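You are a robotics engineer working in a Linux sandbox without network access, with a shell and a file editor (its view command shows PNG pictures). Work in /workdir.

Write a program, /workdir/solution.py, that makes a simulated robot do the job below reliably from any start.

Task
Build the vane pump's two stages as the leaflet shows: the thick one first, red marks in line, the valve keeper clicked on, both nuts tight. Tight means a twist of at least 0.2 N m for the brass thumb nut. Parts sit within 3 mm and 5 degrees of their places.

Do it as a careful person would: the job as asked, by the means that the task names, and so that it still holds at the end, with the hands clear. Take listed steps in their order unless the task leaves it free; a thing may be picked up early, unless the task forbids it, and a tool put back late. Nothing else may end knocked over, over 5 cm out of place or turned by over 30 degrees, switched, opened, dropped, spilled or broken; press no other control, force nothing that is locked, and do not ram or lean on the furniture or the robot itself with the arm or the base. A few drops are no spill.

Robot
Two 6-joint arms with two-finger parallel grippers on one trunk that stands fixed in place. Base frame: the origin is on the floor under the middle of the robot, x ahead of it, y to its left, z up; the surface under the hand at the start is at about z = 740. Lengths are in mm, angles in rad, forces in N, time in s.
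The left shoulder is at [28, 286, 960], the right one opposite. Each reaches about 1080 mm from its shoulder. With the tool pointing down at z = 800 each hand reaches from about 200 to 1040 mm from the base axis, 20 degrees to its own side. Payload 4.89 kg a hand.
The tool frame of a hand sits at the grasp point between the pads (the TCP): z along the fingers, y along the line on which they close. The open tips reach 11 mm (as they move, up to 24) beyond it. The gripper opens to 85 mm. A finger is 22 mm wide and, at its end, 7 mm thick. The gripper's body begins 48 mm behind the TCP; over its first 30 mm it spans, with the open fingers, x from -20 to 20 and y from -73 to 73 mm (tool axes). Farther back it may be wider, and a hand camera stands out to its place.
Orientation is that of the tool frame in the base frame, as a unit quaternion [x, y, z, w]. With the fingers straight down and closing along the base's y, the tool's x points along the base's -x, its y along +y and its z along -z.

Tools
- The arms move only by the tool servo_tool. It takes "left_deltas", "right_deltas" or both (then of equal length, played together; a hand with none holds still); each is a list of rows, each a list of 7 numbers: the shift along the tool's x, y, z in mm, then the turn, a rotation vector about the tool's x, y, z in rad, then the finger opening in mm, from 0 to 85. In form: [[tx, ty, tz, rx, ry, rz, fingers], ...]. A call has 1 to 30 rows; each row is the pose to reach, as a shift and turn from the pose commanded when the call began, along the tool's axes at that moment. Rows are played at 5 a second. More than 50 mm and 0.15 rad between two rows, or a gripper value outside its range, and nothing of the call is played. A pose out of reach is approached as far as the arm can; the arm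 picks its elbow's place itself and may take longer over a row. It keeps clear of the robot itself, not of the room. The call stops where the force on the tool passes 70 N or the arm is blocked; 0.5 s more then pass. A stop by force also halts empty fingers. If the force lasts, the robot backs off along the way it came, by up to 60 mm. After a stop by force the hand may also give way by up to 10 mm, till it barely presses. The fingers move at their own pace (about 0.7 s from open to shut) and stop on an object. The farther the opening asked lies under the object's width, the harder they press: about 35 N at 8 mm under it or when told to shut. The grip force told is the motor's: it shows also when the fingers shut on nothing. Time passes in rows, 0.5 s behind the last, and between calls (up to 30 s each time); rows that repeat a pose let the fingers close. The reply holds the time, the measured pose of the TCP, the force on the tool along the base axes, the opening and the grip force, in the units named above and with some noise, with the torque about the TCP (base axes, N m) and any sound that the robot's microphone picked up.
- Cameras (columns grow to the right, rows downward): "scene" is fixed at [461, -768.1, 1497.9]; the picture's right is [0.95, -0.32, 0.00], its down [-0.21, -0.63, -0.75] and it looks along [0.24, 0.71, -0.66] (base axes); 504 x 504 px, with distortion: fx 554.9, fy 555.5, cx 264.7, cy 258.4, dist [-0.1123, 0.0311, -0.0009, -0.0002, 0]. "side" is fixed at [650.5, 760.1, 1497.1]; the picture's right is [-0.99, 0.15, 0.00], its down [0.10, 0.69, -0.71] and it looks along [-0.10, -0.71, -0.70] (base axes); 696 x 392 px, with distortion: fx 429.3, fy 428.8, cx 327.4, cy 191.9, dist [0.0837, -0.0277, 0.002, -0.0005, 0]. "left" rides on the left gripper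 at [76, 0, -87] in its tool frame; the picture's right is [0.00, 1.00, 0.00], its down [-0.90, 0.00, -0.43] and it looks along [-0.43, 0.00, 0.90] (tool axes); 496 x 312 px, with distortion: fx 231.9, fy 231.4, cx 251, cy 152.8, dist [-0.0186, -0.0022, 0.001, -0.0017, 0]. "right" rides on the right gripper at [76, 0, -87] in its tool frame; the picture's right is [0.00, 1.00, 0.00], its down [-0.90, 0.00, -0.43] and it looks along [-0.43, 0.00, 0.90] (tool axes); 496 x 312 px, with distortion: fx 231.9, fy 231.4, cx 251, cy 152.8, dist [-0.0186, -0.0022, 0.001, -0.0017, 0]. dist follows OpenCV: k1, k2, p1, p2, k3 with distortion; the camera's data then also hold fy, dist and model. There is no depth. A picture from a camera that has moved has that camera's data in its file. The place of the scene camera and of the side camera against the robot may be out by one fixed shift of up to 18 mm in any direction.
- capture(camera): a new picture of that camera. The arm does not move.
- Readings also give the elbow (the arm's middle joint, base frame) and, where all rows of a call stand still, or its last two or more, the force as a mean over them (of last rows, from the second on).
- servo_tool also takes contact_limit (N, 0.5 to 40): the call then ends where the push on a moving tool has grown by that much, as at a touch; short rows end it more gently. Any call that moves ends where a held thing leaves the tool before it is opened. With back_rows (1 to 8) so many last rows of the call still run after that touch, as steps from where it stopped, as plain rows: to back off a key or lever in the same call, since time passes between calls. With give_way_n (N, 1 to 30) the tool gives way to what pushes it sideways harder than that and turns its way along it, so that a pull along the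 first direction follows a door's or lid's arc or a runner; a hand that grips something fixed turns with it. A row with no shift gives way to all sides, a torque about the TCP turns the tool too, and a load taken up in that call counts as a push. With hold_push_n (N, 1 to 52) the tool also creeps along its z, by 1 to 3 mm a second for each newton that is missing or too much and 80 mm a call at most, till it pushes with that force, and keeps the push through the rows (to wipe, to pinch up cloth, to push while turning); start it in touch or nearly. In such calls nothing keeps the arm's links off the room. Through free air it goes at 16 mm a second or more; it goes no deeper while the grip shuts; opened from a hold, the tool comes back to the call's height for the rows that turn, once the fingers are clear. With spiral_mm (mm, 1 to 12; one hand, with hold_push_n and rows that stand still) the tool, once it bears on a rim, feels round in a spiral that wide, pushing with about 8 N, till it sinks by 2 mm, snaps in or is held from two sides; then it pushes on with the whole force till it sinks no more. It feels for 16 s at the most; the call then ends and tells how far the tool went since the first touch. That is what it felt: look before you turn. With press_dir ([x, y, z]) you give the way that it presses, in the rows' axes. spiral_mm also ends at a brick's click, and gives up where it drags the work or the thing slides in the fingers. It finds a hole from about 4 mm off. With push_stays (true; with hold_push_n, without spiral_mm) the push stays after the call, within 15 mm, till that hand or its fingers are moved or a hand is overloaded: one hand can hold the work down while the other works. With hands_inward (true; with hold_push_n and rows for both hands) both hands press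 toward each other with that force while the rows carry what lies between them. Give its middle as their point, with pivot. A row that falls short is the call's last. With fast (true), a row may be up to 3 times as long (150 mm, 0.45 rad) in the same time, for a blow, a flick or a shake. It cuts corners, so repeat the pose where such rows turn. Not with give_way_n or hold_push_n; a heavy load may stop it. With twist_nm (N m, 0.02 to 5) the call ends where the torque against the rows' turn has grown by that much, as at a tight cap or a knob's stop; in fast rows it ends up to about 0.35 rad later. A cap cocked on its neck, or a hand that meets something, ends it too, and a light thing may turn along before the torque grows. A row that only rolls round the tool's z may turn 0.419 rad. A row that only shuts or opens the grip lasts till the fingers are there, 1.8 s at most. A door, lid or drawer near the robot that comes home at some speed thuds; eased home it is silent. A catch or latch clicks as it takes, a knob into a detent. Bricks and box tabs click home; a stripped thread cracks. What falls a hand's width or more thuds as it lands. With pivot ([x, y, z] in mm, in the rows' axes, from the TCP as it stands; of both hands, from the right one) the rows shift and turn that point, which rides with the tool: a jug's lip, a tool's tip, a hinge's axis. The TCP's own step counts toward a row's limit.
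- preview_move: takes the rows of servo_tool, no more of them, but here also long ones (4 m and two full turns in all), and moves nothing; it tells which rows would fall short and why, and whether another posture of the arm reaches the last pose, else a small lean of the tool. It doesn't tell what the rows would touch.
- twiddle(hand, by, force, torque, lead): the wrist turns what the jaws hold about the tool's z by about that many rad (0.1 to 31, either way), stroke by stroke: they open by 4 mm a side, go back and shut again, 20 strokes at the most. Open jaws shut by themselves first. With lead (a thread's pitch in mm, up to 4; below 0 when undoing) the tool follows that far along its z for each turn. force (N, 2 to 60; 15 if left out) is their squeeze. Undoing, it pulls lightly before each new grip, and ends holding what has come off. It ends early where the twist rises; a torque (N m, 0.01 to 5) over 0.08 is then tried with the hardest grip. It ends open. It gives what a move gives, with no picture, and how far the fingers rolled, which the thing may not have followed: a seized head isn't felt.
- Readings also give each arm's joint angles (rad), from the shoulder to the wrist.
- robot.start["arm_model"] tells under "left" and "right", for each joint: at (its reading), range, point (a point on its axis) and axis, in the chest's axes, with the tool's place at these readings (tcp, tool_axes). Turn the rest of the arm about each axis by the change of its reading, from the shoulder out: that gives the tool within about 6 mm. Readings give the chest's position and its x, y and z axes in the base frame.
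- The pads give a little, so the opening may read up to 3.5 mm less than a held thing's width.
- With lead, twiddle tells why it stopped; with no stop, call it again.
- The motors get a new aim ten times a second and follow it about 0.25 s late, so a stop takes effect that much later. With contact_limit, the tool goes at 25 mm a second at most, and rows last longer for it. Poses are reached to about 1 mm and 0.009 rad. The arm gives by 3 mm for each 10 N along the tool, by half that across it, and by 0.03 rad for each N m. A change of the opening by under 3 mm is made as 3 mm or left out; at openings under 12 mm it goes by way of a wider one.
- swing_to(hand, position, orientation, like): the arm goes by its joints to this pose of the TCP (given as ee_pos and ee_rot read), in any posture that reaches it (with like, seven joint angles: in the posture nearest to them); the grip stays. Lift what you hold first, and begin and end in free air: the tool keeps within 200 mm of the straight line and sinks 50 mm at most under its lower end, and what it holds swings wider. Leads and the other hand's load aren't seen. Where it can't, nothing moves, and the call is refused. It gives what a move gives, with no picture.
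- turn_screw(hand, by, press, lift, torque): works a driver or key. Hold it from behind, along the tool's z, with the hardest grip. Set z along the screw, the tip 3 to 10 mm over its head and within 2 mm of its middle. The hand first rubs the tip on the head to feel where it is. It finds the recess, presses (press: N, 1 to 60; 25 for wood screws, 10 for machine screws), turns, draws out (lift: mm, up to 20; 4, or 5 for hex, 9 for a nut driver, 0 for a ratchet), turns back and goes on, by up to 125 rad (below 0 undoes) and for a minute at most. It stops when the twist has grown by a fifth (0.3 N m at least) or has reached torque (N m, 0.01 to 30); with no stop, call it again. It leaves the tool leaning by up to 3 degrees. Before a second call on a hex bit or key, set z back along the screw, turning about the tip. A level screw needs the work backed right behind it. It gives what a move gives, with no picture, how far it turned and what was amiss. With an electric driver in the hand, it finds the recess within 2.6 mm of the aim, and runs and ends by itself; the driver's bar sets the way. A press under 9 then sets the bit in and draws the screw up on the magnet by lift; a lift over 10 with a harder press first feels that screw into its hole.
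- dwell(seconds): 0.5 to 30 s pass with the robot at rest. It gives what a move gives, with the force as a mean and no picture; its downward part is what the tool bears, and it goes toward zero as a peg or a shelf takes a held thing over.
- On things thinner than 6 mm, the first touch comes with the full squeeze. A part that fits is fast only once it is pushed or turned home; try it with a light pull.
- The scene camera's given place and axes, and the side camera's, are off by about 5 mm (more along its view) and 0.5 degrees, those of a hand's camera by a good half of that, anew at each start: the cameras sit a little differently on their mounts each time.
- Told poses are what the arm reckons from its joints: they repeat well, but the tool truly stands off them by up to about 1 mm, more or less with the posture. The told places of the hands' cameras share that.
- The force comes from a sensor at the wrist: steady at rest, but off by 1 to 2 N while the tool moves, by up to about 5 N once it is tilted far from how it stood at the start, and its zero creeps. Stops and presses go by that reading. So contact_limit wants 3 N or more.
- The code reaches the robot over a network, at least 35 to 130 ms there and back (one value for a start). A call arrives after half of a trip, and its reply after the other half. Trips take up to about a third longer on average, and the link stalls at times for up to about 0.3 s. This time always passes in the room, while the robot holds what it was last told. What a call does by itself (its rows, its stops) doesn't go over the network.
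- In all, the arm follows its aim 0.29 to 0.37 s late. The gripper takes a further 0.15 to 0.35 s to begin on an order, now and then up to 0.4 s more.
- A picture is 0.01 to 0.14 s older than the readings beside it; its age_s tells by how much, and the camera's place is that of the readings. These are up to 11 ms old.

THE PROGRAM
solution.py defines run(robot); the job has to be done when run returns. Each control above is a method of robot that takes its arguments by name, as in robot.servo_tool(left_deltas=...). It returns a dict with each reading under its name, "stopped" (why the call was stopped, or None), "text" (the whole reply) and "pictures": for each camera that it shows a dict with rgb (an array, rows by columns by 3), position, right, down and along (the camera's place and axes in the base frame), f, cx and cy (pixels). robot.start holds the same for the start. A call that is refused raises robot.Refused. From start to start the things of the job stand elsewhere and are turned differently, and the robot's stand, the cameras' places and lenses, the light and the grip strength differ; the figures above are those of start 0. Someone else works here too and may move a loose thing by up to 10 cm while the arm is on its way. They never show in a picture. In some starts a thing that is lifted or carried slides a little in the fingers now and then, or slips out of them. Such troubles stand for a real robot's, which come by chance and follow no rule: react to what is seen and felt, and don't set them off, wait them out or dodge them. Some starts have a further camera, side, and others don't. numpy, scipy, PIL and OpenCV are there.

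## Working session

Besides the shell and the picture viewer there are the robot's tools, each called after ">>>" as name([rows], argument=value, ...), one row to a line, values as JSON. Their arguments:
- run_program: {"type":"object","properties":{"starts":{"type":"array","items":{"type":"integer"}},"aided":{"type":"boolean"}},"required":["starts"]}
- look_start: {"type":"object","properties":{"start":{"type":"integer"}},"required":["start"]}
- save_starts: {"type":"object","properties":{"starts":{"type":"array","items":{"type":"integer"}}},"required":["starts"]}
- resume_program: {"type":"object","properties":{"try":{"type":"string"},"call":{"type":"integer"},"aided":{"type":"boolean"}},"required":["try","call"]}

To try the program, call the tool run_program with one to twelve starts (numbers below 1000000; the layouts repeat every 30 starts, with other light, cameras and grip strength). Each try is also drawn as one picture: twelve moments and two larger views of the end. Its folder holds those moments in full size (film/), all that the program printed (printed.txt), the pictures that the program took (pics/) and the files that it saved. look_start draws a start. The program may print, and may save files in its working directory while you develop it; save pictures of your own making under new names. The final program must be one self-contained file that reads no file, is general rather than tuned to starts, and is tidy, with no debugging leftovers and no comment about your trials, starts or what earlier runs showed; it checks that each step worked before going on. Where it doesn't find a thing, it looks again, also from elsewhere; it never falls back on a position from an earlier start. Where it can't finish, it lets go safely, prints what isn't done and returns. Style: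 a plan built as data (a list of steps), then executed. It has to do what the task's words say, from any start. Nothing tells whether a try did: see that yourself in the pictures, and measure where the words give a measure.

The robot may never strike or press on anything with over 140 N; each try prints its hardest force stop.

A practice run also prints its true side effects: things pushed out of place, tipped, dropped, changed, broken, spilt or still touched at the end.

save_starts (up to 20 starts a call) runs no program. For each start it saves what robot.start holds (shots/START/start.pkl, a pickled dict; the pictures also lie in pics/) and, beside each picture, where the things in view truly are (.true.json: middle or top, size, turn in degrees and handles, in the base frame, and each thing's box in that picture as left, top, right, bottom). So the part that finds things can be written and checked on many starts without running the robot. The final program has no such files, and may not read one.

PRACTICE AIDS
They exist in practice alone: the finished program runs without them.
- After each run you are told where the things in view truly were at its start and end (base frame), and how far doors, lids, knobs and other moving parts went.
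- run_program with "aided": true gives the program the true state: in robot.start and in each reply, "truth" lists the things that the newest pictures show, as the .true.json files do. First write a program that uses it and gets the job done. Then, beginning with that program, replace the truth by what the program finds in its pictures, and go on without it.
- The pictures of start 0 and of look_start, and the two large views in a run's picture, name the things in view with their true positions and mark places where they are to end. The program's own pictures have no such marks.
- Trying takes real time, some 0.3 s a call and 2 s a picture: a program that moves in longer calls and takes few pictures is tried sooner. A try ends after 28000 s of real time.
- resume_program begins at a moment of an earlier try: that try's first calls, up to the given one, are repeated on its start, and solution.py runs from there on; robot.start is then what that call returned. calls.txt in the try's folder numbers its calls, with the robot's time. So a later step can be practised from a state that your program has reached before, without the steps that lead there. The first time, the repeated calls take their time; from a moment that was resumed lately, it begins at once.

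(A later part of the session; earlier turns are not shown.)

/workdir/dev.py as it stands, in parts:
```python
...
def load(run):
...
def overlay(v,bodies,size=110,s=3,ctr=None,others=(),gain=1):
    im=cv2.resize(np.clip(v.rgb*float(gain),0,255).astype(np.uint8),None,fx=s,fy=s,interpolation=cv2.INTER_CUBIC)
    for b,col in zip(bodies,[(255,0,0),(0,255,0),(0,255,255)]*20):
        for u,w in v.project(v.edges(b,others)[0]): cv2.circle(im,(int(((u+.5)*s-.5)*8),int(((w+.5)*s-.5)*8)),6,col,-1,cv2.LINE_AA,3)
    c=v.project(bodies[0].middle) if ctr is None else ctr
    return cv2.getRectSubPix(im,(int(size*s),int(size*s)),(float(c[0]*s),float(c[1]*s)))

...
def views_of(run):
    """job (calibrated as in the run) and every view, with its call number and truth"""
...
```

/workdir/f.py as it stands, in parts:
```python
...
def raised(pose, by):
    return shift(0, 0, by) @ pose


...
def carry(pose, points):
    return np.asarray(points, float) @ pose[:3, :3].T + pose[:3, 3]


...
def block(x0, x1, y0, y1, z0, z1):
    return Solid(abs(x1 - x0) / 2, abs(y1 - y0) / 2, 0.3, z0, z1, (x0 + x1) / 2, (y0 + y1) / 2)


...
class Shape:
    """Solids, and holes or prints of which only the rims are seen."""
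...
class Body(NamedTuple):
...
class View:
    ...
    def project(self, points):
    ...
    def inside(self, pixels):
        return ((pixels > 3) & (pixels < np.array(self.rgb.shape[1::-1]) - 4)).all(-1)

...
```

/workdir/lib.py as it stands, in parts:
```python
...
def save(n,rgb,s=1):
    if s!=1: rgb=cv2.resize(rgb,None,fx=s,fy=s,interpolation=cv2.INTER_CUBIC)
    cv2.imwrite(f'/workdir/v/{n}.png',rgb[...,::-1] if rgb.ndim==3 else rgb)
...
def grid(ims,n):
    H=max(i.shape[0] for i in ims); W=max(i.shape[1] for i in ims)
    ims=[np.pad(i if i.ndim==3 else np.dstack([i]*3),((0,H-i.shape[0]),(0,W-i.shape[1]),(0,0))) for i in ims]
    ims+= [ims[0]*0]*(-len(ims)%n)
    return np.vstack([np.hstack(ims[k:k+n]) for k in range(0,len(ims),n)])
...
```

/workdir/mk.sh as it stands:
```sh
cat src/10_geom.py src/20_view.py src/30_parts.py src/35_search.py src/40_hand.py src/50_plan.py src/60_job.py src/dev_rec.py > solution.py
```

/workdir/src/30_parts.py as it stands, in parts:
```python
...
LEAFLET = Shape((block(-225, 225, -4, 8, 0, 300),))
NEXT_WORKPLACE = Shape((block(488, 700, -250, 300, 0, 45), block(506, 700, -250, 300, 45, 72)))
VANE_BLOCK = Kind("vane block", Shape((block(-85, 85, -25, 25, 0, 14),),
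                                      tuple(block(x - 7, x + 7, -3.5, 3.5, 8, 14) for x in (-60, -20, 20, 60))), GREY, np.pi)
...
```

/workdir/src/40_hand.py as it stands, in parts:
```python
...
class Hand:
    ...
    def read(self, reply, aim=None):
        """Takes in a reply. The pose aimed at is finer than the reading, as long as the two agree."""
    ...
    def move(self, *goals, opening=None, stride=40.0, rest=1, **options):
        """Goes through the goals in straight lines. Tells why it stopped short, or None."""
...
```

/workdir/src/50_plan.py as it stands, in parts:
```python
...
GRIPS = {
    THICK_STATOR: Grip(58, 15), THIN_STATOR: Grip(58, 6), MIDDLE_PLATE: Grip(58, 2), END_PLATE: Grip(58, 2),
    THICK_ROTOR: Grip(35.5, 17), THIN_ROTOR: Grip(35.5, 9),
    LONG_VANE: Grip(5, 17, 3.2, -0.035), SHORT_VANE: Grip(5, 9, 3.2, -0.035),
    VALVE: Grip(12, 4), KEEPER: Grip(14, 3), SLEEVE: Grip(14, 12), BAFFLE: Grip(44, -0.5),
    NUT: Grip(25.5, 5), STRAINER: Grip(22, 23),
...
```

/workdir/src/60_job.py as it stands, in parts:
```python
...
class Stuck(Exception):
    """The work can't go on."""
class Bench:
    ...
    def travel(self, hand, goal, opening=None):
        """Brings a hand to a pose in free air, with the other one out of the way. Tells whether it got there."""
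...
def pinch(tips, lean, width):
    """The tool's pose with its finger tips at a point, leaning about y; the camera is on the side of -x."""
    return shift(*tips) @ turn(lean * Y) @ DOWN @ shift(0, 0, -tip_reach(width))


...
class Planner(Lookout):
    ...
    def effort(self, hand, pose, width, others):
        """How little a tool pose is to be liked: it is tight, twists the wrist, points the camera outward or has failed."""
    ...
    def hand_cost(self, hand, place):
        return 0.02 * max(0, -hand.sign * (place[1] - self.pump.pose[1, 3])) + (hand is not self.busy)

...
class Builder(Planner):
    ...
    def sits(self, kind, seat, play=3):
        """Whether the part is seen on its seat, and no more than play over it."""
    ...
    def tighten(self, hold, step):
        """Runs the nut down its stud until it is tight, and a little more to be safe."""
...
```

```bash
cd /workdir; sed -n 340,680p src/60_job.py; cat src/dev_rec.py
```

```text
    for way, margin in ((up, 0.4), (carry(turn(-tipping * Y), Z), -0.6)):
        lowest = tips @ way - 11 * abs(across @ way) - (half + 7) * abs(way[1])
        depth[lowest < (skin @ way).min() + margin] = -99
    best = np.argmax(depth.clip(None, 5) - 0.1 * norm(steps, axis=1))
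    return tips[best], depth[best]


class Planner(Lookout):
    """Chooses the hand and the grip."""

    def __init__(self, robot):
        super().__init__(robot)
        self.misses = []

    def effort(self, hand, pose, width, others):
        """How little a tool pose is to be liked: it is tight, twists the wrist, points the camera outward or has failed."""
        posture = hand.posture(pose)
        if not (hand.reaches(pose) and hand.reaches(raised(pose, 60))):
            return np.inf
        shut = Body(jaws(round(width)), pose)
        gap = min(Body(gripper(round(width + SPARE)), pose).gap(others, 12), shut.gap(others, 12),
                  min(body.distance(posture.joints, 80) for body in (self.pump, self.leaflet)) - 60)
        tight = max(0, 0.4 - min(gap, shut.skin[:, 2].min() - TABLE))
        if tight > 3:
            return np.inf
        outward = pose[:2, 0] @ unit(pose[:2, 3] - (400, self.pump.pose[1, 3]))
        missed = sum(np.less(apart(pose, miss), (5, 0.15)).all() for miss in self.misses)
        return (12 - gap) * 0.3 + 30 * tight + abs(posture.roll) ** 3 / 15 + 0.5 * outward + 20 * missed

    def hand_cost(self, hand, place):
        return 0.02 * max(0, -hand.sign * (place[1] - self.pump.pose[1, 3])) + (hand is not self.busy)

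    def plan_fitting(self, part, step):
        """The best hold that takes an upright part straight to its seat."""
        kind, grip, others = part.kind, GRIPS[part.kind], self.obstacles(but=part)
        starts = [part.body.pose @ spin for spin in kind.turns]
        seats = [self.pump.pose @ shift(*step.seat) @ spin for spin in kind.turns]
        asides = (0, 10, -10, 22, -22) if kind.shape.radius > 40 else (0,)
        ways = sorted((25 * abs(lean) + 0.4 * abs(aside) + 4 * higher + self.hand_cost(hand, part.body.middle), lean, aside, higher, index, flip)
                      for lean in (0, 0.2, -0.2, 0.4, -0.4) for aside in asides for higher in (0, 1, 2)
                      for index, hand in enumerate(self.hands) for flip in (0, np.pi)[:1 + bool(kind.period)])
        best = NO_HOLD
        for cost, lean, aside, higher, index, flip in ways:
            if cost >= min(best.cost, 25):
                break
            hand, tips = self.hands[index], grip.tips + higher + 11 * abs(np.sin(lean))
            if tips - 11 * abs(np.sin(lean)) + max(0, 11 - kind.shape.solids[0].a) * abs(np.sin(lean)) > kind.shape.solids[0].z1 - 2:
                continue
            tool = shift(grip.aside + aside, 0, tips) @ turn((grip.lean + lean) * Y) @ turn(flip * Z) @ pinch((0, 0, 0), 0, grip.width)
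            taking = [self.effort(hand, pose @ tool, grip.width, others) for pose in starts]
            if cost + min(taking) >= best.cost:
                continue
            leaving = [self.effort(hand, raised(pose, step.short) @ tool, grip.width, self.fixtures)
                       if hand.reaches(raised(pose @ tool, STUD_TOP + 12 - step.seat[2])) else np.inf for pose in seats]
            hold = Hold(cost + min(taking) + min(leaving), hand, tool, grip.width, starts[np.argmin(taking)], seats[np.argmin(leaving)], True)
            best = min(best, hold, key=lambda hold: hold.cost)
        return best

    def plan_righting(self, part):
        """The best hold that brings a part into the open and, by a quarter turn at most, nearer to standing upright."""
        others, holds = self.obstacles(but=part), []
        for frame in pinch_frames(part):
            local = Body(part.kind.shape, inv(frame) @ part.body.pose)
            width, needed = np.ptp(local.skin[:, 1]), -np.arctan2(local.pose[0, 2], local.pose[2, 2])
            needed = needed % np.pi if part.kind.reversible else (needed + 2.6) % (2 * np.pi) - 2.6
            if abs(local.pose[1, 2]) > 0.9:
                needed = np.pi / 2 * (part.kind.shape.radius > 40)
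            ways = [(lean, aside, 0, 8 * abs(lean) + 0.2 * abs(aside)) for lean in (0, 0.4, -0.4) for aside in (0, 7, -7, 14, -14)]
            if needed > 0.2:
                tipping = min(needed, np.pi / 2)
                ways += [(more - tipping / 3, 0, tipping, 10 * abs(more) - 5) for more in (0, 0.16, -0.16)]
            for lean, aside, tipping, cost in ways:
                tips, depth = bite(local.skin, frame[2, :3], lean, aside, tipping)
                pose, end = frame @ pinch(tips, lean, width), turn(tipping * Y) @ local.pose
                cost += 35 * (1 - (abs(end[2, 2]) if part.kind.reversible else end[2, 2])) + 6 * max(0, 4.2 - depth) ** 2
                holds += [Hold(cost + self.hand_cost(hand, frame[:3, 3]) + self.effort(hand, pose, width, others), hand,
                               inv(part.body.pose) @ pose, width, part.body.pose, end) for hand in self.hands]
        best = min(holds, key=lambda hold: hold.cost, default=NO_HOLD)
        if best.cost == np.inf:
            return best
        return best._replace(end=self.free_place(best.hand, Body(part.kind.shape, best.end), best.tool, best.width, others, part.body.middle))

    def free_place(self, hand, body, tool, width, others, near):
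        """A pose on the open table at which the hand can set a body down that is held and turned like this."""
        level = shift(*-body.middle[:2], TABLE - body.skin[:, 2].min()) @ body.pose
        spots = [self.pump.pose[:3, 3] + (ahead, aside, 0) for ahead in range(-200, 101, 30) for aside in range(-390, 331, 30)]
        size = norm(body.skin - body.middle, axis=1).max()
        rooms = [min(other.distance(spot + np.outer((3, 10), Z), 200) for other in others) - size for spot in spots]
        costs = [0.02 * norm((spot - near)[:2]) + 0.3 * max(0, 45 - room) + self.hand_cost(hand, spot) for spot, room in zip(spots, rooms)]
        best, least = None, np.inf
        for index in np.argsort(costs)[:25]:
            for yaw in np.arange(12) * np.pi / 6 if costs[index] < least else ():
                pose = placed(*spots[index][:2], 0, yaw) @ level
                heading = hand.posture(pose @ tool).heading
                cost = costs[index] + self.effort(hand, pose @ tool, width, others) + 4 * abs((pose @ tool)[:2, 2] @ (np.cos(heading), np.sin(heading)))
                if cost < least:
                    best, least = pose, cost
        if best is None:
            raise Stuck("no free place is within reach")
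        return best

    def plan(self, part, step):
        ready = part.body.pose[2, 2] > 0.7 and (not part.kind.marked or self.read_mark(part))
        hold = self.plan_fitting(part, step) if ready else NO_HOLD
        if hold.cost > AWKWARD:
            righting = self.plan_righting(part)
            hold = righting if righting.cost + 15 < hold.cost else hold
        log(*told(hold))
        return hold

    def in_the_way(self, part, hold):
        """A loose neighbour that hems a part in and is itself much easier to take, or None."""
        near = (other for other in self.stock if other is not part and hold.cost > 2 * AWKWARD and part.body.gap([other.body]) < 20)
        return next((other for other in near if self.plan_righting(other).cost + AWKWARD < hold.cost), None)


# ---------------------------------------------------------------- building

class Builder(Planner):
    """Carries out the steps."""

    def pick_up(self, part, hold):
        """Takes the part, if it is still where it was seen. Tells whether it is in the fingers."""
        hand, kind, goal = hold.hand, part.kind, hold.start @ hold.tool
        up = unit(np.cross(np.cross(goal[:3, 1], Z), goal[:3, 1]))
        over = part.body.skin[:, 2].max() - Body(jaws(round(hold.width)), goal).skin[:, 2].min()
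        to_floor, over = over > np.ptp(part.body.skin[:, 2]) - 1, min(over, 15)
        if not self.travel(hand, shift(*up * (over + 28)) @ goal, hold.width + SPARE):
            self.misses.append(goal)
            return False
        self.robot.note("hover", name=kind.name, pose=hold.start)
        seen = judge([hand.look()], kind, Body(kind.shape, hold.start), self.fixtures, freedom((3 * X, 3 * Y)), (5, 3, 2, 1.5, 1.5))
        log("hover", round(seen.merit, 2), seen.body.middle - part.body.middle)
        if seen.merit < min(0.35, 0.7 * part.merit) or apart(seen.body.pose, hold.start)[0] > 3.5:
            self.misses.append(goal)
            return False
        planned, goal = goal, seen.body.pose @ hold.tool
        hand.move(shift(*up * (over + 4)) @ goal, rest=0)
        hand.move(raised(goal, -1.2 * to_floor), stride=5, contact_limit=4, rest=2)
        log("descent stopped" if apart(hand.pose, goal)[0] >= 2.5 else "descent", hand.place - goal[:3, 3], hand.force)
        if apart(hand.pose, goal)[0] < 2.5:
            hand.grip(hold.width - 9)
            log("grip", hand.opening, "dz", round(hand.place[2] - goal[2, 3], 1), hand.reply[hand.side + "_finger_force"], hand.force)
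        if not hand.asked + 2 < hand.opening < hold.width + 3:
            self.misses.append(planned)
            hand.grip(hold.width + SPARE)
            hand.move(shift(*up * (over + 10)) @ hand.pose)
            return False
        held = inv(hold.tool)
        held[[0, 2], 3] = (inv(hand.pose) @ seen.body.pose)[[0, 2], 3]
        hand.held = Body(kind.shape, held)
        self.stock.remove(part)
        hand.move(raised(hand.pose, 25), stride=10, rest=2)
        self.gauge(hand, kind)
        return True

    def gauge(self, hand, kind):
        """Sees how the part sits in the fingers."""
        self.robot.note("held", name=kind.name, H=hand.held.pose)
        views = [hand.look()]
        x, y, z = hand.pose[:3, :3].T
        body = refine(views, Body(kind.shape, hand.pose @ hand.held.pose), freedom((x, 0.2 * y, 1.5 * Z), (0.02 * y, 0.005 * z)),
                      self.fixtures, (6, 4, 3, 2, 1.5, 1.5))
        held = inv(hand.pose) @ body.pose
        log("gauge", held[:3, 3] - hand.held.pose[:3, 3], np.degrees(turn_of(held @ inv(hand.held.pose))), round(match(views, body, self.fixtures), 2), truth_of(hand, kind, body))
        hand.held = Body(kind.shape, held)

    def put_down(self, hand, kind, pose):
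        """Sets the held part on the table."""
        goal = pose @ inv(hand.held.pose)
        self.travel(hand, raised(goal, 14))
        hand.move(raised(goal, -3), stride=3, contact_limit=3.5)
        log("down", hand.place - goal[:3, 3], hand.force, hand.reply["stopped"])
        if kind.reversible and pose[2, 2] < -0.5:
            pose = pose @ shift(0, 0, kind.shape.height) @ DOWN
        self.stock.append(Part(kind, Body(kind.shape, pose), 0.5))
        self.let_go(hand)

    def set_aside(self, hand, kind):
        """Sets the held part down as it is, on the nearest free place."""
        body = Body(kind.shape, hand.pose @ hand.held.pose)
        self.put_down(hand, kind, self.free_place(hand, body, inv(hand.held.pose), hand.opening, self.obstacles(), hand.place))

    def let_go(self, hand):
        hand.held = None
        hand.grip(hand.opening + SPARE)
        hand.move(raised(hand.pose, 32), stride=16)

    def insert(self, hand, step, seat):
        """Brings the held part down its guide. Tells whether it got there."""
        entry = step.entry - step.seat[2]
        for twist in (0, 0.012, -0.012, 0):
            target = seat @ turn(twist * Z)
            if not self.travel(hand, raised(target, STUD_TOP + 12 - step.seat[2]) @ inv(hand.held.pose)):
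                return False
            self.gauge(hand, step.kind)
            goal = raised(target, step.short) @ inv(hand.held.pose)
            hand.move(raised(goal, entry - step.short + 4), stride=15)
            for _ in range(3):
                hand.move(raised(goal, 0 if step.short > 8 else -2), stride=4, contact_limit=6)
                left = hand.place[2] - goal[2, 3]
                log("lower", bool(hand.reply["stopped"]), hand.place - goal[:3, 3], hand.force, heard(hand))
                if left < 1.5:
                    return True
                hand.play([hand.pose] * 3, hold_push_n=10, spiral_mm=3, press_dir=(-hand.pose[2, :3]).tolist())
                log("spiral", hand.place - goal[:3, 3], hand.force, (hand.reply["stopped"] or "")[28:70])
                if hand.place[2] - goal[2, 3] < 1.5:
                    return True
                if hand.place[2] - goal[2, 3] > left - 1.5:
                    break
                goal = at_height(hand.pose, goal[2, 3])
        return False

    def sits(self, kind, seat, play=3):
        """Whether the part is seen on its seat, and no more than play over it."""
        self.robot.note("placed", name=kind.name, pose=seat)
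        views = []
        for count, stands in ((2, HIGH_STANDS), (3, LOW_STANDS)):
            views += self.look_at(Body(kind.shape, seat), count, stands)
            seen = max((judge(views, kind, Body(kind.shape, raised(seat, height)), self.fixtures, freedom((X, Y, 2 * Z)), most=5)
                        for height in (0, 4, 8, 12)), key=lambda seen: seen.merit)
            off = seen.body.pose[:3, 3] - seat[:3, 3]
            log("placed", len(views), off, round(seen.merit, 2), truth_of(None, kind, Body(kind.shape, seat)))
            if seen.merit > 0.25 and norm(off[:2]) < 3 and abs(off[2]) < play:
                return True
        return False

    def click(self, hold, step):
        """Presses the keeper home with the shut fingers."""
        hand, goal = hold.hand, hold.end @ pinch(step.kind.shape.height * Z, 0, 0)
        self.travel(hand, raised(goal, 50), 0)
        hand.move(raised(goal, 12), stride=15, rest=2)
        hand.move(raised(goal, -2), stride=3, contact_limit=4)
        clicked = any("snap" in hand.play([hand.pose] * 6, hold_push_n=force)["text"] for force in (30, 36, 44))
        log("press", clicked, hand.place - goal[:3, 3])
        hand.move(raised(hand.pose, 30), stride=10)
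        if not clicked:
            raise Stuck("the valve keeper did not click")

    def twist(self, hand, by, torque):
        """Turns the nut between the fingers by that much at most. Tells whether the torque was reached."""
        reply = hand.read(self.robot.twiddle(hand=hand.side, by=by, lead=PITCH, torque=torque))
        hand.asked = min(hand.opening, 85)
        log("twiddle", torque, reply["fingers rolled"], reply["stopped"], hand.place, heard(hand))
        return "torque" in (reply["stopped"] or "")

    def tighten(self, hold, step):
        """Runs the nut down its stud until it is tight, and a little more to be safe."""
        hand = hold.hand
        goal = hold.end @ pinch((GRIPS[step.kind].tips + step.short) * Z, 0, hold.width)
        self.travel(hand, raised(goal, 25), hold.width + 10)
        hand.move(goal, stride=5, contact_limit=8)
        tight = any(self.twist(hand, 31, TIGHT) for _ in range(8))
        if tight:
            self.twist(hand, 1, FIRM)
        hand.move(raised(hand.pose, 32), stride=16)
        if not (tight and self.sits(step.kind, hold.end)):
            raise Stuck("a thumb nut did not get tight")

    def attempt(self, part, hold, step):
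        """Moves a part as planned. Tells whether it is then on its seat; if it is lost, it is looked for."""
        hand, kind = hold.hand, part.kind
        try:
            if not self.pick_up(part, hold):
                return False
            if not hold.to_seat:
                self.put_down(hand, kind, hold.end)
                return False
            if not self.insert(hand, step, hold.end):
                self.set_aside(hand, kind)
                return False
        except Slipped:
            self.blanks = []
            log("SLIPPED", hand.place)
        over_seat = hold.to_seat and norm((hand.place - hold.end[:3, 3])[:2]) < 45
        self.let_go(hand)
        if over_seat and self.sits(kind, raised(hold.end, step.short if step.finish else 0), 5):
            return True
        if not self.inspect(part):
            self.seek(kind)
        return False

    def fit(self, step):
        """Brings a part to its seat. One that has moved, fallen or slipped is found and taken anew."""
        self.blanks, self.misses = [], []
        for _ in range(20):
            part = self.find(step.kind)
            hold = self.plan(part, step)
            if neighbour := self.in_the_way(part, hold):
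                log("IN THE WAY", neighbour.kind.name)
                part = self.inspect(neighbour)
                if part is None:
                    continue
                hold = self.plan_righting(part)
            if hold.cost == np.inf or sum(norm(miss[:2, 3] - part.body.middle[:2]) < 45 for miss in self.misses) > 4:
                log("NO HOLD")
                self.misses = []
                self.stock.remove(part)
                self.blanks.append(part.body.middle)
            elif self.attempt(part, hold, step):
                break
        else:
            raise Stuck(f"the {step.kind.name} did not go in")
        if step.finish:
            getattr(self, step.finish)(hold, step)
        self.fitted.append(Body(step.kind.shape, hold.end))
        self.stock = [part for part in self.stock if self.wanted(part.kind)]

    def withdraw(self):
        """Sets down what a hand still holds and takes both hands away."""
        for hand in self.hands:
            with suppress(Stuck, Slipped, self.robot.Refused):
                if hand.held:
                    self.set_aside(hand, PLAN[len(self.fitted)].kind)
            with suppress(Slipped, self.robot.Refused):
                self.park(hand)


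def run(robot):
    builder = Builder(robot)
    try:
        builder.get_ready()
        for step in PLAN:
            log("=====", step.kind.name, "call", robot.n)
            builder.fit(step)
        print("The pump is built.")
    except (Stuck, robot.Refused) as trouble:
        print(f"Stopped: {trouble}. Not fitted: {', '.join(step.kind.name for step in PLAN[len(builder.fitted):])}.")
    builder.withdraw()


# ---- development recorder
import pickle as _pickle


class _Rec:
    def __init__(self, robot):
        self._r, self.start, self.Refused, self.n = robot, robot.start, robot.Refused, 0
        self._f = open("rec.pkl", "wb")
        self._put("start", {}, robot.start)

    def _put(self, name, kw, reply):
        r = dict(reply)
        r["pictures"] = {k: dict(p, rgb=cv2.imencode(".png", p["rgb"])[1]) for k, p in reply.get("pictures", {}).items()}
        _pickle.dump((name, kw, r), self._f)
        self._f.flush()

    def note(self, label, **kw):
        _pickle.dump(("note", dict(kw, label=label), {}), self._f)

    def __getattr__(self, name):
        fn = getattr(self._r, name)

        def call(**kw):
            reply = fn(**kw)
            self.n += 1
            if 'truth' in reply: _last['truth'] = reply['truth']
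            if name == 'servo_tool' and ((reply['stopped'] and 'contact_limit' not in kw and 'hold_push_n' not in kw) or 'heard' in reply['text']): log('  !', self.n, reply['stopped'], [l for l in reply['text'].split('\n') if l.startswith('heard')])
            self._put(name, kw, reply)
            return reply
        return call


_run = run


def run(robot):
    _run(_Rec(robot))


_logf = open("log.txt", "w")


def log(*a):
    def nice(x):
        if isinstance(x, np.ndarray): return np.round(x, 1).tolist()
        if isinstance(x, (list, tuple)): return [nice(y) for y in x]
        return float(x) if isinstance(x, np.floating) else x
    print(*[nice(x) for x in a], file=_logf, flush=True)


def tilt_of(body):
    return round(float(np.degrees(np.arccos(np.clip(body.pose[2, 2], -1, 1)))))


def truth_all(kind):
    return "TRUE", [(t["centre"], t["tilt"]) for t in _last.get("truth") or [] if kind.name in t["name"]]


def heard(hand):
    return [l for l in hand.reply["text"].split("\n") if l.startswith("heard")]


def truth_of(hand, kind, body):
    r = _last.get("truth") or []
    r = [t for t in r if kind.name.split()[-1] in t["name"]]
    if not r:
        return ""
    mid = carry(body.pose, [0, 0, kind.shape.height / 2])
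    t = min(r, key=lambda t: norm(t["centre"] - mid))
    return f"TRUE {np.round(t['centre'] - mid, 1).tolist()} yaw {round(float(np.degrees(wrap(np.radians(t['yaw']) - yaw_of(body.pose)))))} tilt {t['tilt']}"


_last = {}


def told(hold):
    if hold.cost == np.inf:
        return ["hold none"]
    return ["hold", hold.hand.side, round(hold.cost, 1), "seat" if hold.to_seat else ("to", hold.end[:3, 3], round(hold.end[2, 2], 1)), "width", round(hold.width, 1), "tool", hold.tool[:3, 3], hold.tool[:3, 2].round(2).tolist()]


_read = Hand.read


def _reading(self, reply, aim=None):
    self.reply, self.force = reply, np.array(reply.get(f"{self.side}_mean force", reply[f"{self.side}_ft_force"]))
    return _read(self, reply, aim)


Hand.read = _reading
```

View /workdir/start0/pics/000_scene.png

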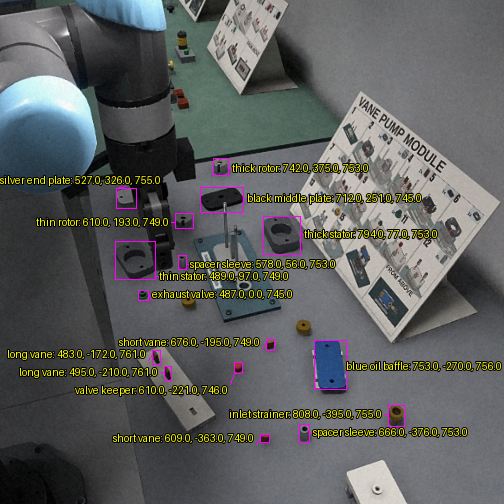

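```bash
cd /workdir; ls shots | head -50; ls runs | tail -30; ls runs/028_start49; cat t42.py; cat t44.py; cat src/x_rock.py
```

```text
0
1
10
11
12
13
14
15
16
17
18
19
2
20
21
22
23
24
25
26
27
28
29
3
4
5
6
7
8
9
023_start2
023_start25
023_start29
023_start3
024_start30
024_start31
024_start32
024_start33
024_start34
024_start35
024_start36
024_start37
024_start38
024_start39
025_start37
026_start37
027_start37
028_start40
028_start41
028_start42
028_start43
028_start44
028_start45
028_start46
028_start47
028_start48
028_start49
028_start50
028_start51
029_start42
calls.txt
film
film.png
log.txt
pics
printed.txt
rec.pkl
solution.py
# the last picture of each stage's second vane check, for several starts
import sys, numpy as np, solution as S, cv2
from dev import *
ims=[]
for st in sys.argv[2:]:
    job,V=views_of(f'{sys.argv[1]}_start{st}'); note=None; last={}
    for v in V:
        if v.note:
            note=v.note
            if note['label']=='placed' and 'vane' in note['name']: last[note['name']]=(v,note)
    for name,(v,note) in last.items():
        c=S.carry(job.pump.pose,(0,0,note['pose'][2,3]-740+20))
        im=overlay(v,[],100,2,ctr=v.project(c),gain=np.clip(120/np.median(v.rgb),1,2.5)); cv2.putText(im,f"{st} {name}",(2,12),0,.45,(255,255,0),1); ims.append(im)
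save('film',grid(ims,4))
# vane poses in the pump over time, from aided runs
import sys,glob,pickle,numpy as np
def stream(d):
    with open(d+'/rec.pkl','rb') as f:
        while True:
            try: yield pickle.load(f)
            except Exception: return
w=lambda a:(a-90+90)%180-90
for run in sys.argv[1:] if __name__=='__main__' else []:
  for d in sorted(glob.glob(f'runs/{run}_*')):
    H={}; k=0; rot={}
    for n,kw,r in stream(d):
        if n=='note': continue
        k+=1
        T=r.get('truth') or []
        for t in T:
            if 'rotor' in t['name'] and t['centre'][2] in (781,813): rot[t['centre'][2]]=t
        for t in T:
            z=t['centre'][2]; z0=781 if 'long' in t['name'] else 813
            if 'vane' in t['name'] and 'block' not in t['name'] and abs(z-z0)<=1 and z0 in rot and abs(t['centre'][0]-rot[z0]['centre'][0])<3:
                key=(t['name'][:5],int(np.sign(t['centre'][1]-rot[z0]['centre'][1])))
                v=(int(w(t['yaw'])),int(w(rot[z0]['yaw'])),t['tilt'])
                L=H.setdefault(key,[])
                if not L or L[-1]!=v: L.append(v)
    if H: print(d[5:],*[f"{k[0][0]}{'+' if k[1]>0 else '-'} "+'>'.join(f"{a}/{b}"+(f"t{c}" if c>1 else '') for a,b,c in (L if len(L)<5 else L[:2]+L[-2:])) for k,L in H.items()],sep='   ')


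def run(robot):
    robot = _Rec(robot)
    pump = placed(*PUMP_AT, 740, -np.pi / 2)
    hands = [Hand(robot, s) for s in ("left", "right")]
    hand = min(hands, key=lambda h: norm(h.place[:2] - pump[:2, 3]))
    def state():
        T = robot.capture(camera=hand.side)["truth"]
        return [(t["name"][:7], t["centre"][:2], (t["yaw"]) % 180 - 90) for t in T if abs(t["centre"][2] - 740 - (TOP - 9 - 4 * (TOP < 60))) < 2]
    goal = min((pump @ shift(0, SHAFT_Y - 0.3, 0) @ turn(s * Z) @ pinch((TOP - 0.4) * Z, 0, 13) for s in (0, np.pi)), key=lambda p: abs(hand.posture(p).roll))
    up = raised(goal, 150 - TOP)
    hand.move(at_height(hand.pose, up[2, 3] + 20), up, opening=13, rest=3)
    print(hand.side, state())
    for push, rolls in TRIALS:
        hand.move(raised(goal, 92 - TOP + 6), stride=15, rest=2)
        hand.move(raised(goal, -2), stride=4, contact_limit=4)
        print("down", (hand.place - goal[:3, 3]).round(1), hand.force, hand.opening)
        base = hand.pose
        poses = [base] * 3
        for roll in rolls:
            poses += [base @ turn(roll * Z)] * 4
        hand.play(poses, hold_push_n=push)
        print(push, rolls, (hand.place - goal[:3, 3]).round(1), hand.force, hand.reply[hand.side + "_moment"], round(np.degrees(turn_of(inv(goal) @ hand.pose)[2]), 1), hand.reply["stopped"])
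        hand.move(raised(hand.pose, 92 - TOP + 6), up, stride=15)
        print("  ", state())
```

```bash
cd /workdir; cat dev.py; ls shots/19 shots/19/pics; python3 - <<'E'
import json
t=json.load(open('shots/19/pics/000_scene.true.json'))
print(type(t)); 
L=t if isinstance(t,list) else t.get('things',t)
for x in L: print(x)
E
```

```text
import pickle, cv2, numpy as np, glob
from lib import grid, save
def load(run):
    run=(glob.glob(f'/workdir/runs/{run}')+glob.glob(f'/workdir/runs/{run}*'))[0]; out=[]
    with open(run+'/rec.pkl','rb') as f:
        while True:
            try: n,kw,r=pickle.load(f)
            except (EOFError,pickle.UnpicklingError): break
            for p in r.get('pictures',{}).values(): p['rgb']=cv2.imdecode(p['rgb'],1)
            out.append((n,kw,r))
    return out
class Fake:
    def __init__(s,start): s.start=start
def overlay(v,bodies,size=110,s=3,ctr=None,others=(),gain=1):
    im=cv2.resize(np.clip(v.rgb*float(gain),0,255).astype(np.uint8),None,fx=s,fy=s,interpolation=cv2.INTER_CUBIC)
    for b,col in zip(bodies,[(255,0,0),(0,255,0),(0,255,255)]*20):
        for u,w in v.project(v.edges(b,others)[0]): cv2.circle(im,(int(((u+.5)*s-.5)*8),int(((w+.5)*s-.5)*8)),6,col,-1,cv2.LINE_AA,3)
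    c=v.project(bodies[0].middle) if ctr is None else ctr
    return cv2.getRectSubPix(im,(int(size*s),int(size*s)),(float(c[0]*s),float(c[1]*s)))

def dataset(run):
    """hands, calibration views, survey views"""
    import solution as S
    R=load(run); st=R[0][2]
    H={s:S.Hand(Fake(st),s) for s in('left','right')}
    first=[S.View(H[s],st['pictures'][s]) for s in H]
    V={'calib':[],'survey':[]}; T={}; lab=None
    for n,kw,r in R[1:]:
        if n=='note': lab=kw['label']
        elif n=='capture': V.setdefault(lab,[]).append(S.View(H[kw['camera']],r['pictures'][kw['camera']]))
        elif n=='servo_tool':
            for h in H.values(): h.read(r)
        for t in r.get('truth',[]): T[(t['name'],tuple(t['centre']))]=t
    return H,first,V,list(T.values())

def surveys():
    C=pickle.load(open('/workdir/calib.pkl','rb'))
    for run in sorted({k[0] for k in C}):
        H,first,V,T=dataset(run)
        for s,h in H.items(): h.mount,h.frame,pump=C[run,s]
        yield run,H,first,V,T,pump

def noted(run):
    """(note, view) pairs with the hands calibrated as in the run"""
    import solution as S
    R=load(run); H={s:S.Hand(Fake(R[0][2]),s) for s in('left','right')}
    out=[]; note=None; cal={'left':[],'right':[]}; job=S.Builder(Fake(R[0][2])); job.hands=list(H.values()); job.find_pump()
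    for n,kw,r in R[1:]:
        if n=='note': note=kw
        elif n=='capture':
            h=H[kw['camera']]; v=S.View(h,r['pictures'][h.side]); v.truth=r.get('truth',[]); cal[h.side].append(v)
            if len(cal[h.side])==5:
                it=iter(cal[h.side]); job.look_from=lambda *a: next(it); job.calibrate(h,h.side=='right')
            if note: out.append((note,v)); note=None
        else:
            for h in H.values(): h.read(r)
    return job,out

def views_of(run):
    """job (calibrated as in the run) and every view, with its call number and truth"""
    import solution as S
    R=load(run); H={s:S.Hand(Fake(R[0][2]),s) for s in('left','right')}
    out=[]; note=None; cal={'left':[],'right':[]}; job=S.Builder(Fake(R[0][2])); job.hands=list(H.values()); job.find_pump(); k=0
    for n,kw,r in R[1:]:
        if n=='note': note=kw; continue
        k+=1
        if n=='capture':
            h=H[kw['camera']]; v=S.View(h,r['pictures'][h.side]); v.truth=r.get('truth',[]); v.n=k; v.note=note; note=None; cal[h.side].append(v); out.append(v)
            if len(cal[h.side])==5:
                it=iter(cal[h.side]); job.look_from=lambda *a: next(it); job.calibrate(h,h.side=='right')
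        else:
            for h in H.values(): h.read(r)
    return job,out

class _H: pass
def load_set(run):
    import solution as S
    D=pickle.load(open(f'/workdir/sets/{run}.pkl','rb')); H={}
    for s,(m,f) in D['hands'].items(): H[s]=_H(); H[s].mount,H[s].frame,H[s].side=m,f,s
    def un(p):
        v=S.View.__new__(S.View); v.__dict__.update(p); v.hand=H[p['side']]; v.rgb=cv2.imdecode(p['rgb'],1); return v
    for c in D['cases']: c['views']=[un(p) for p in c['views']]; c['kind']=[k for k in S.KINDS if k.name==c['name']][0]
    D['first']=[un(p) for p in D['first']]
    job=S.Builder.__new__(S.Builder); job.pump=S.Body(S.PUMP.shape,D['pump']); job.leaflet=S.Body(S.LEAFLET,D['leaflet'])
    job.holders=[S.Body(S.VANE_BLOCK.shape,p) for p in D['block']]; job.fitted=[]; job.stock=[]; job.blanks=[]; job.misses=[]
    D['job']=job
    return D
def all_sets(pat):
    for f in sorted(glob.glob(f'/workdir/sets/{pat}*.pkl')): yield load_set(f.split('/')[-1][:-4])
def true_near(c,p,r=12):
    T=[t for t in c['truth'] if np.linalg.norm(np.array(t['centre'])-p)<r]
    return min(T,key=lambda t:np.linalg.norm(np.array(t['centre'])-p)) if T else None
shots/19:
pics
start.pkl

shots/19/pics:
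000_left.json
000_left.png
000_left.true.json
000_right.json
000_right.png
000_right.true.json
000_scene.json
000_scene.png
000_scene.true.json
000_side.json
000_side.png
000_side.true.json
<class 'dict'>
{'name': 'thick stator', 'centre': [723.0, 254.0, 753.0], 'size': [92.0, 58.0, 26.0], 'yaw': 99.0, 'tilt': 0, 'foot_top_z': [740.0, 766.0], 'box': [311, 167, 346, 197]}
{'name': 'thick rotor', 'centre': [629.0, 425.0, 753.0], 'size': [35.0, 35.0, 26.0], 'yaw': -128.0, 'tilt': 0, 'foot_top_z': [740.0, 766.0], 'box': [266, 146, 279, 161]}
{'name': 'long vane', 'centre': [553.0, -176.0, 761.0], 'size': [12.0, 5.0, 25.0], 'yaw': -89.0, 'tilt': 0, 'foot_top_z': [748.0, 773.0], 'box': [316, 308, 322, 322]}
{'name': 'long vane', 'centre': [554.0, -216.0, 761.0], 'size': [12.0, 5.0, 25.0], 'yaw': -89.0, 'tilt': 0, 'foot_top_z': [748.0, 773.0], 'box': [324, 324, 330, 338]}
{'name': 'thin stator', 'centre': [502.0, 426.0, 749.0], 'size': [92.0, 58.0, 18.0], 'yaw': 74.0, 'tilt': 0, 'foot_top_z': [740.0, 758.0], 'box': [212, 148, 237, 172]}
{'name': 'thin rotor', 'centre': [608.0, 237.0, 749.0], 'size': [35.0, 35.0, 18.0], 'yaw': 41.0, 'tilt': 0, 'foot_top_z': [740.0, 758.0], 'box': [276, 185, 292, 200]}
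{'name': 'short vane', 'centre': [386.0, -14.0, 746.0], 'size': [12.0, 5.0, 17.0], 'yaw': -58.0, 'tilt': 90, 'foot_top_z': [740.0, 752.0], 'box': [204, 273, 212, 282]}
{'name': 'short vane', 'centre': [464.0, -86.0, 749.0], 'size': [12.0, 5.0, 17.0], 'yaw': 75.0, 'tilt': 0, 'foot_top_z': [740.0, 757.0], 'box': [255, 290, 258, 300]}
{'name': 'black middle plate', 'centre': [446.0, -21.0, 745.0], 'size': [92.0, 58.0, 10.0], 'yaw': 14.0, 'tilt': 0, 'foot_top_z': [740.0, 750.0], 'box': [214, 259, 265, 292]}
{'name': 'silver end plate', 'centre': [456.0, 298.0, 755.0], 'size': [92.0, 58.0, 30.0], 'yaw': 110.0, 'tilt': 0, 'foot_top_z': [740.0, 770.0], 'box': [198, 177, 234, 201]}
{'name': 'exhaust valve', 'centre': [473.0, -330.0, 745.0], 'size': [19.0, 19.0, 11.0], 'yaw': 171.0, 'tilt': 0, 'foot_top_z': [740.0, 751.0], 'box': [294, 398, 306, 411]}
{'name': 'inlet strainer', 'centre': [583.0, -425.0, 755.0], 'size': [22.0, 21.0, 30.0], 'yaw': -20.0, 'tilt': 0, 'foot_top_z': [740.0, 770.0], 'box': [388, 424, 404, 448]}
{'name': 'blue oil baffle', 'centre': [656.0, -140.0, 756.0], 'size': [98.0, 44.0, 4.0], 'yaw': -107.0, 'tilt': 0, 'foot_top_z': [754.0, 758.0], 'box': [352, 275, 381, 314]}
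{'name': 'spacer sleeve', 'centre': [663.0, 206.0, 753.0], 'size': [14.0, 14.0, 26.0], 'yaw': 60.0, 'tilt': 0, 'foot_top_z': [740.0, 766.0], 'box': [309, 189, 314, 201]}
{'name': 'spacer sleeve', 'centre': [714.0, -53.0, 753.0], 'size': [14.0, 14.0, 26.0], 'yaw': -21.0, 'tilt': 0, 'foot_top_z': [740.0, 766.0], 'box': [371, 253, 380, 268]}
{'name': 'valve keeper', 'centre': [687.0, -249.0, 746.0], 'size': [14.0, 14.0, 12.0], 'yaw': -68.0, 'tilt': 0, 'foot_top_z': [740.0, 752.0], 'box': [402, 333, 411, 343]}
```

```bash
cd /workdir; python3 - <<'E'
import re
p='src/30_parts.py'; s=open(p).read()
s=s.replace("""NEXT_WORKPLACE = Shape((block(488, 700, -250, 300, 0, 45), block(506, 700, -250, 300, 45, 72)))
""","""NEXT_WORKPLACE = Shape((block(495, 645, -135, -85, 0, 20), block(509, 631, -121, -99, 20, 72),
                        block(488, 680, 25, 95, 0, 45), block(610, 900, 170, 400, 0, 280)))
""")
open(p,'w').write(s)
E
sh mk.sh
cat > t47.py <<'E'
# the neighbouring workplace's blocks drawn into the overview pictures
import sys, numpy as np, solution as S, cv2
from dev import *
ims=[]
for run in sys.argv[1:]:
    job,V=views_of(run)
    B=S.Body(S.NEXT_WORKPLACE,job.pump.pose)
    for tgt in ((540,-110,20),(540,60,30)):
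        p=S.carry(job.pump.pose,tgt)
        c=[v for v in V[:40] if v.inside(v.project(p))]
        if not c: continue
        v=min(c,key=lambda v:np.linalg.norm(v.eye-p))
        im=overlay(v,[B],200,1.5,ctr=v.project(p),gain=np.clip(120/np.median(v.rgb),1,2.5)); cv2.putText(im,run,(2,12),0,.45,(255,255,0),1); ims.append(im)
save('film',grid(ims,4))
E
python3 t47.py 028_start49 028_start43 028_start41 028_start45 028_start50 024_start33
```

```text
(no output)
```

View /workdir/v/film.png

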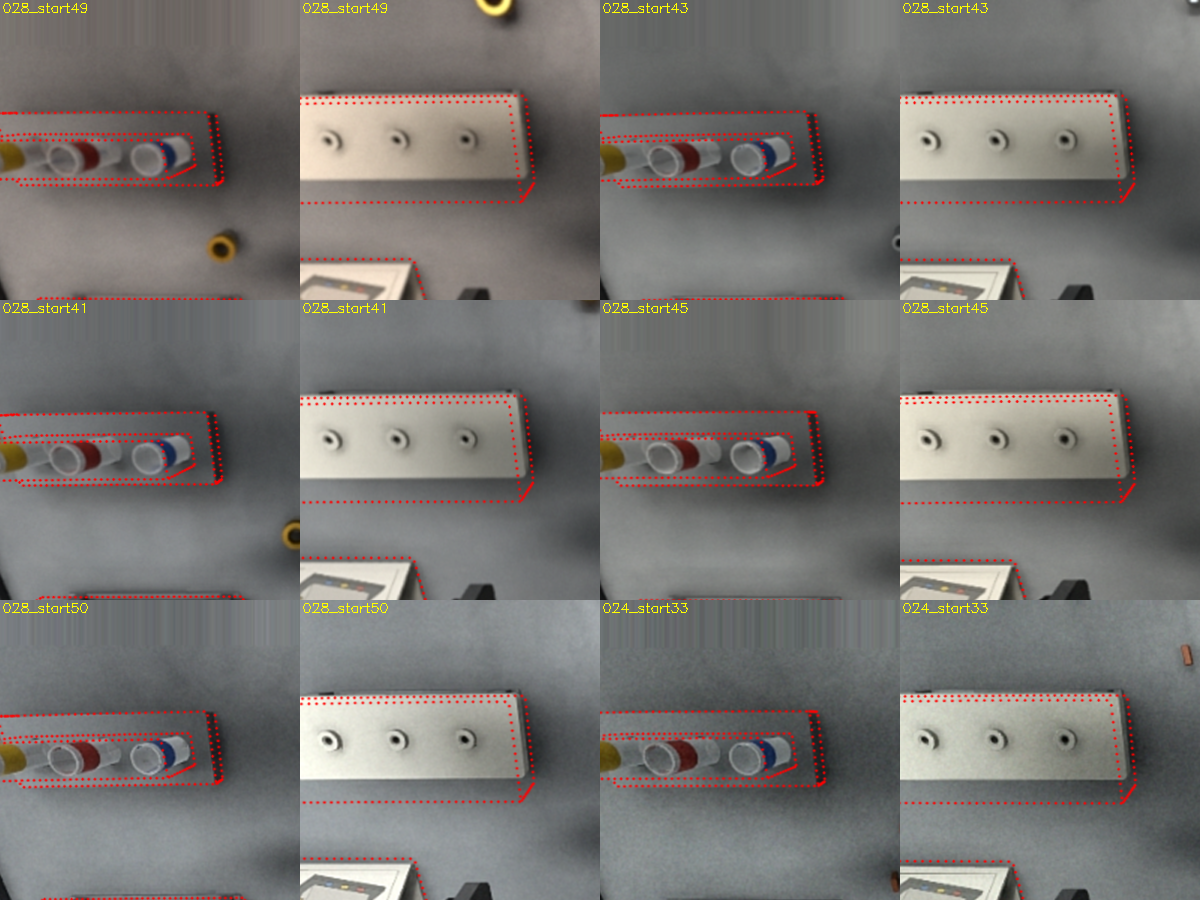

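```bash
cd /workdir; python3 - <<'E'
p='src/30_parts.py'; s=open(p).read()
s=s.replace("block(488, 680, 25, 95, 0, 45), block(610, 900, 170, 400, 0, 280)))","block(488, 680, 21, 92, 0, 45), block(610, 700, 170, 300, 0, 150)))")
open(p,'w').write(s)
p='src/60_job.py'; s=open(p).read()
s=s.replace('''    def click(self, hold, step):
        """Presses the keeper home with the shut fingers."""
        hand, goal = hold.hand, hold.end @ pinch(step.kind.shape.height * Z, 0, 0)
        self.travel(hand, raised(goal, 50), 0)
''','''    def poise(self, kind, seat, tips, width, opening):
        """Brings the better hand over a round part on the pump. Returns it and its pose for working straight down."""
        ways = [(hand, seat @ spin @ pinch(tips * Z, 0, width)) for hand in self.hands for spin in kind.alike]
        ways.sort(key=lambda way: self.hand_cost(way[0], seat[:3, 3]) + self.effort(*way, width, self.fixtures))
        for hand, goal in ways[:4]:
            if self.travel(hand, raised(goal, 40), opening):
                return hand, goal
        raise Stuck(f"no hand got over the {kind.name}")

    def click(self, step, seat):
        """Presses the keeper home with the shut fingers."""
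        hand, goal = self.poise(step.kind, seat, step.kind.shape.height, 0, 0)
''')
s=s.replace('''    def tighten(self, hold, step):
        """Runs the nut down its stud until it is tight, and a little more to be safe."""
        hand = hold.hand
        goal = hold.end @ pinch((GRIPS[step.kind].tips + step.short) * Z, 0, hold.width)
        self.travel(hand, raised(goal, 25), hold.width + 10)
''','''    def tighten(self, step, seat):
        """Runs the nut down its stud until it is tight, and a little more to be safe."""
        grip = GRIPS[step.kind]
        hand, goal = self.poise(step.kind, seat, grip.tips + step.short, grip.width, grip.width + 10)
        hand.move(raised(goal, 20), stride=10, rest=2)
''')
s=s.replace("if not (tight and self.sits(step.kind, hold.end)):","if not (tight and self.sits(step.kind, seat)):")
s=s.replace("getattr(self, step.finish)(hold, step)","getattr(self, step.finish)(step, hold.end)")
open(p,'w').write(s)
E
cat t45.py; ls runs | sed 's/_start.*//' | uniq -c | tr '\n' ' '; python3 t45.py 2>&1 | tail -5
```

```text
# each vane insertion: force and true pose at release, and the true pose after it
import sys,glob,pickle,numpy as np
from t44 import stream,w
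from scipy.spatial.transform import Rotation as Rt
rows=[]
for run in '017 018 019 022 023'.split():
  for d in sorted(glob.glob(f'runs/{run}_*')):
    R=[(n,kw,{k:v for k,v in r.items() if k!='pictures'}) for n,kw,r in stream(d) if n!='note']
    for i,(n,kw,r) in enumerate(R):
        if n!='servo_tool' or i<3: continue
        side='left' if 'left_deltas' in kw else 'right'; rw=np.array(kw[side+'_deltas']); p=dict(next(q[2] for q in R[i-1::-1] if side+'_ee_pos' in q[2]),truth=R[i-1][2].get('truth'))
        if len(rw)==3 and abs(rw[:,:6]).max()<1e-6 and 11<rw[0,6]<14.5 and p[side+'_grip_width']<6:
            P=np.array(p[side+'_ee_pos']); 
            if P[2]<810: continue
            def near(T,zs): 
                c=[t for t in T or [] if ' vane' in t['name'] and np.hypot(t['centre'][0]-P[0],t['centre'][1]-P[1])<6 and zs[0]<t['centre'][2]-P[2]<zs[1]]
                return c[0] if c else None
            a=near(p.get('truth'),(-45,-20)); b=None
            for q in R[i+1:i+8]:
                if q[0]=='capture' and near(q[2].get('truth'),(-56,-30)): b=near(q[2]['truth'],(-56,-30)); T=q[2]['truth']; break
            if not a or not b: continue
            ro=min((t for t in T if 'rotor' in t['name']),key=lambda t:np.linalg.norm(np.subtract(t['centre'],b['centre'])))
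            f=np.array(p[side+'_ft_force'])-np.array(r[side+'_ft_force'])
            sp=any('spiral_mm' in q[1] for q in R[i-3:i])
            rows.append((abs(w(b['yaw'])),d[5:],b['name'][0],'held',w(a['yaw']),'tilt',a['tilt']%180,'after',w(b['yaw']),'rotor',w(ro['yaw']),'r',abs(a['centre'][1]-ro['centre'][1]),abs(b['centre'][1]-ro['centre'][1]),'df',f.round(1).tolist(),'SP' if sp else ''))
rows.sort(key=lambda r:-r[0])
for r in rows[:26]+rows[-12:]: print(*r[1:])
for name,sel in (('spiral',[r for r in rows if r[-1]]),('none',[r for r in rows if not r[-1]]),('long',[r for r in rows if r[2]=='l']),('short',[r for r in rows if r[2]=='s'])): print(name,len(sel),np.sqrt(np.mean([r[0]**2 for r in sel])).round(2))
F=np.array([r[-2] for r in rows]); y=np.array([r[0] for r in rows])
for lo,hi in ((0,.5),(.5,1),(1,2),(2,20)): m=(abs(F[:,0])>=lo)&(abs(F[:,0])<hi); print('fx',lo,m.sum(),np.sqrt((y[m]**2).mean()).round(2))
      1 002       1 004       1 005       1 006       1 007       1 008       1 009       1 010       1 011       1 012       1 013       1 014       2 015       8 016       3 017       8 018       5 019       6 020       6 021       6 022       6 023      10 024       1 025       1 026       1 027      12 028       1 029 short 40 1.77
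fx 0 78 1.54
fx 0.5 11 2.97
fx 1 1 1.0
fx 2 0 nan
```

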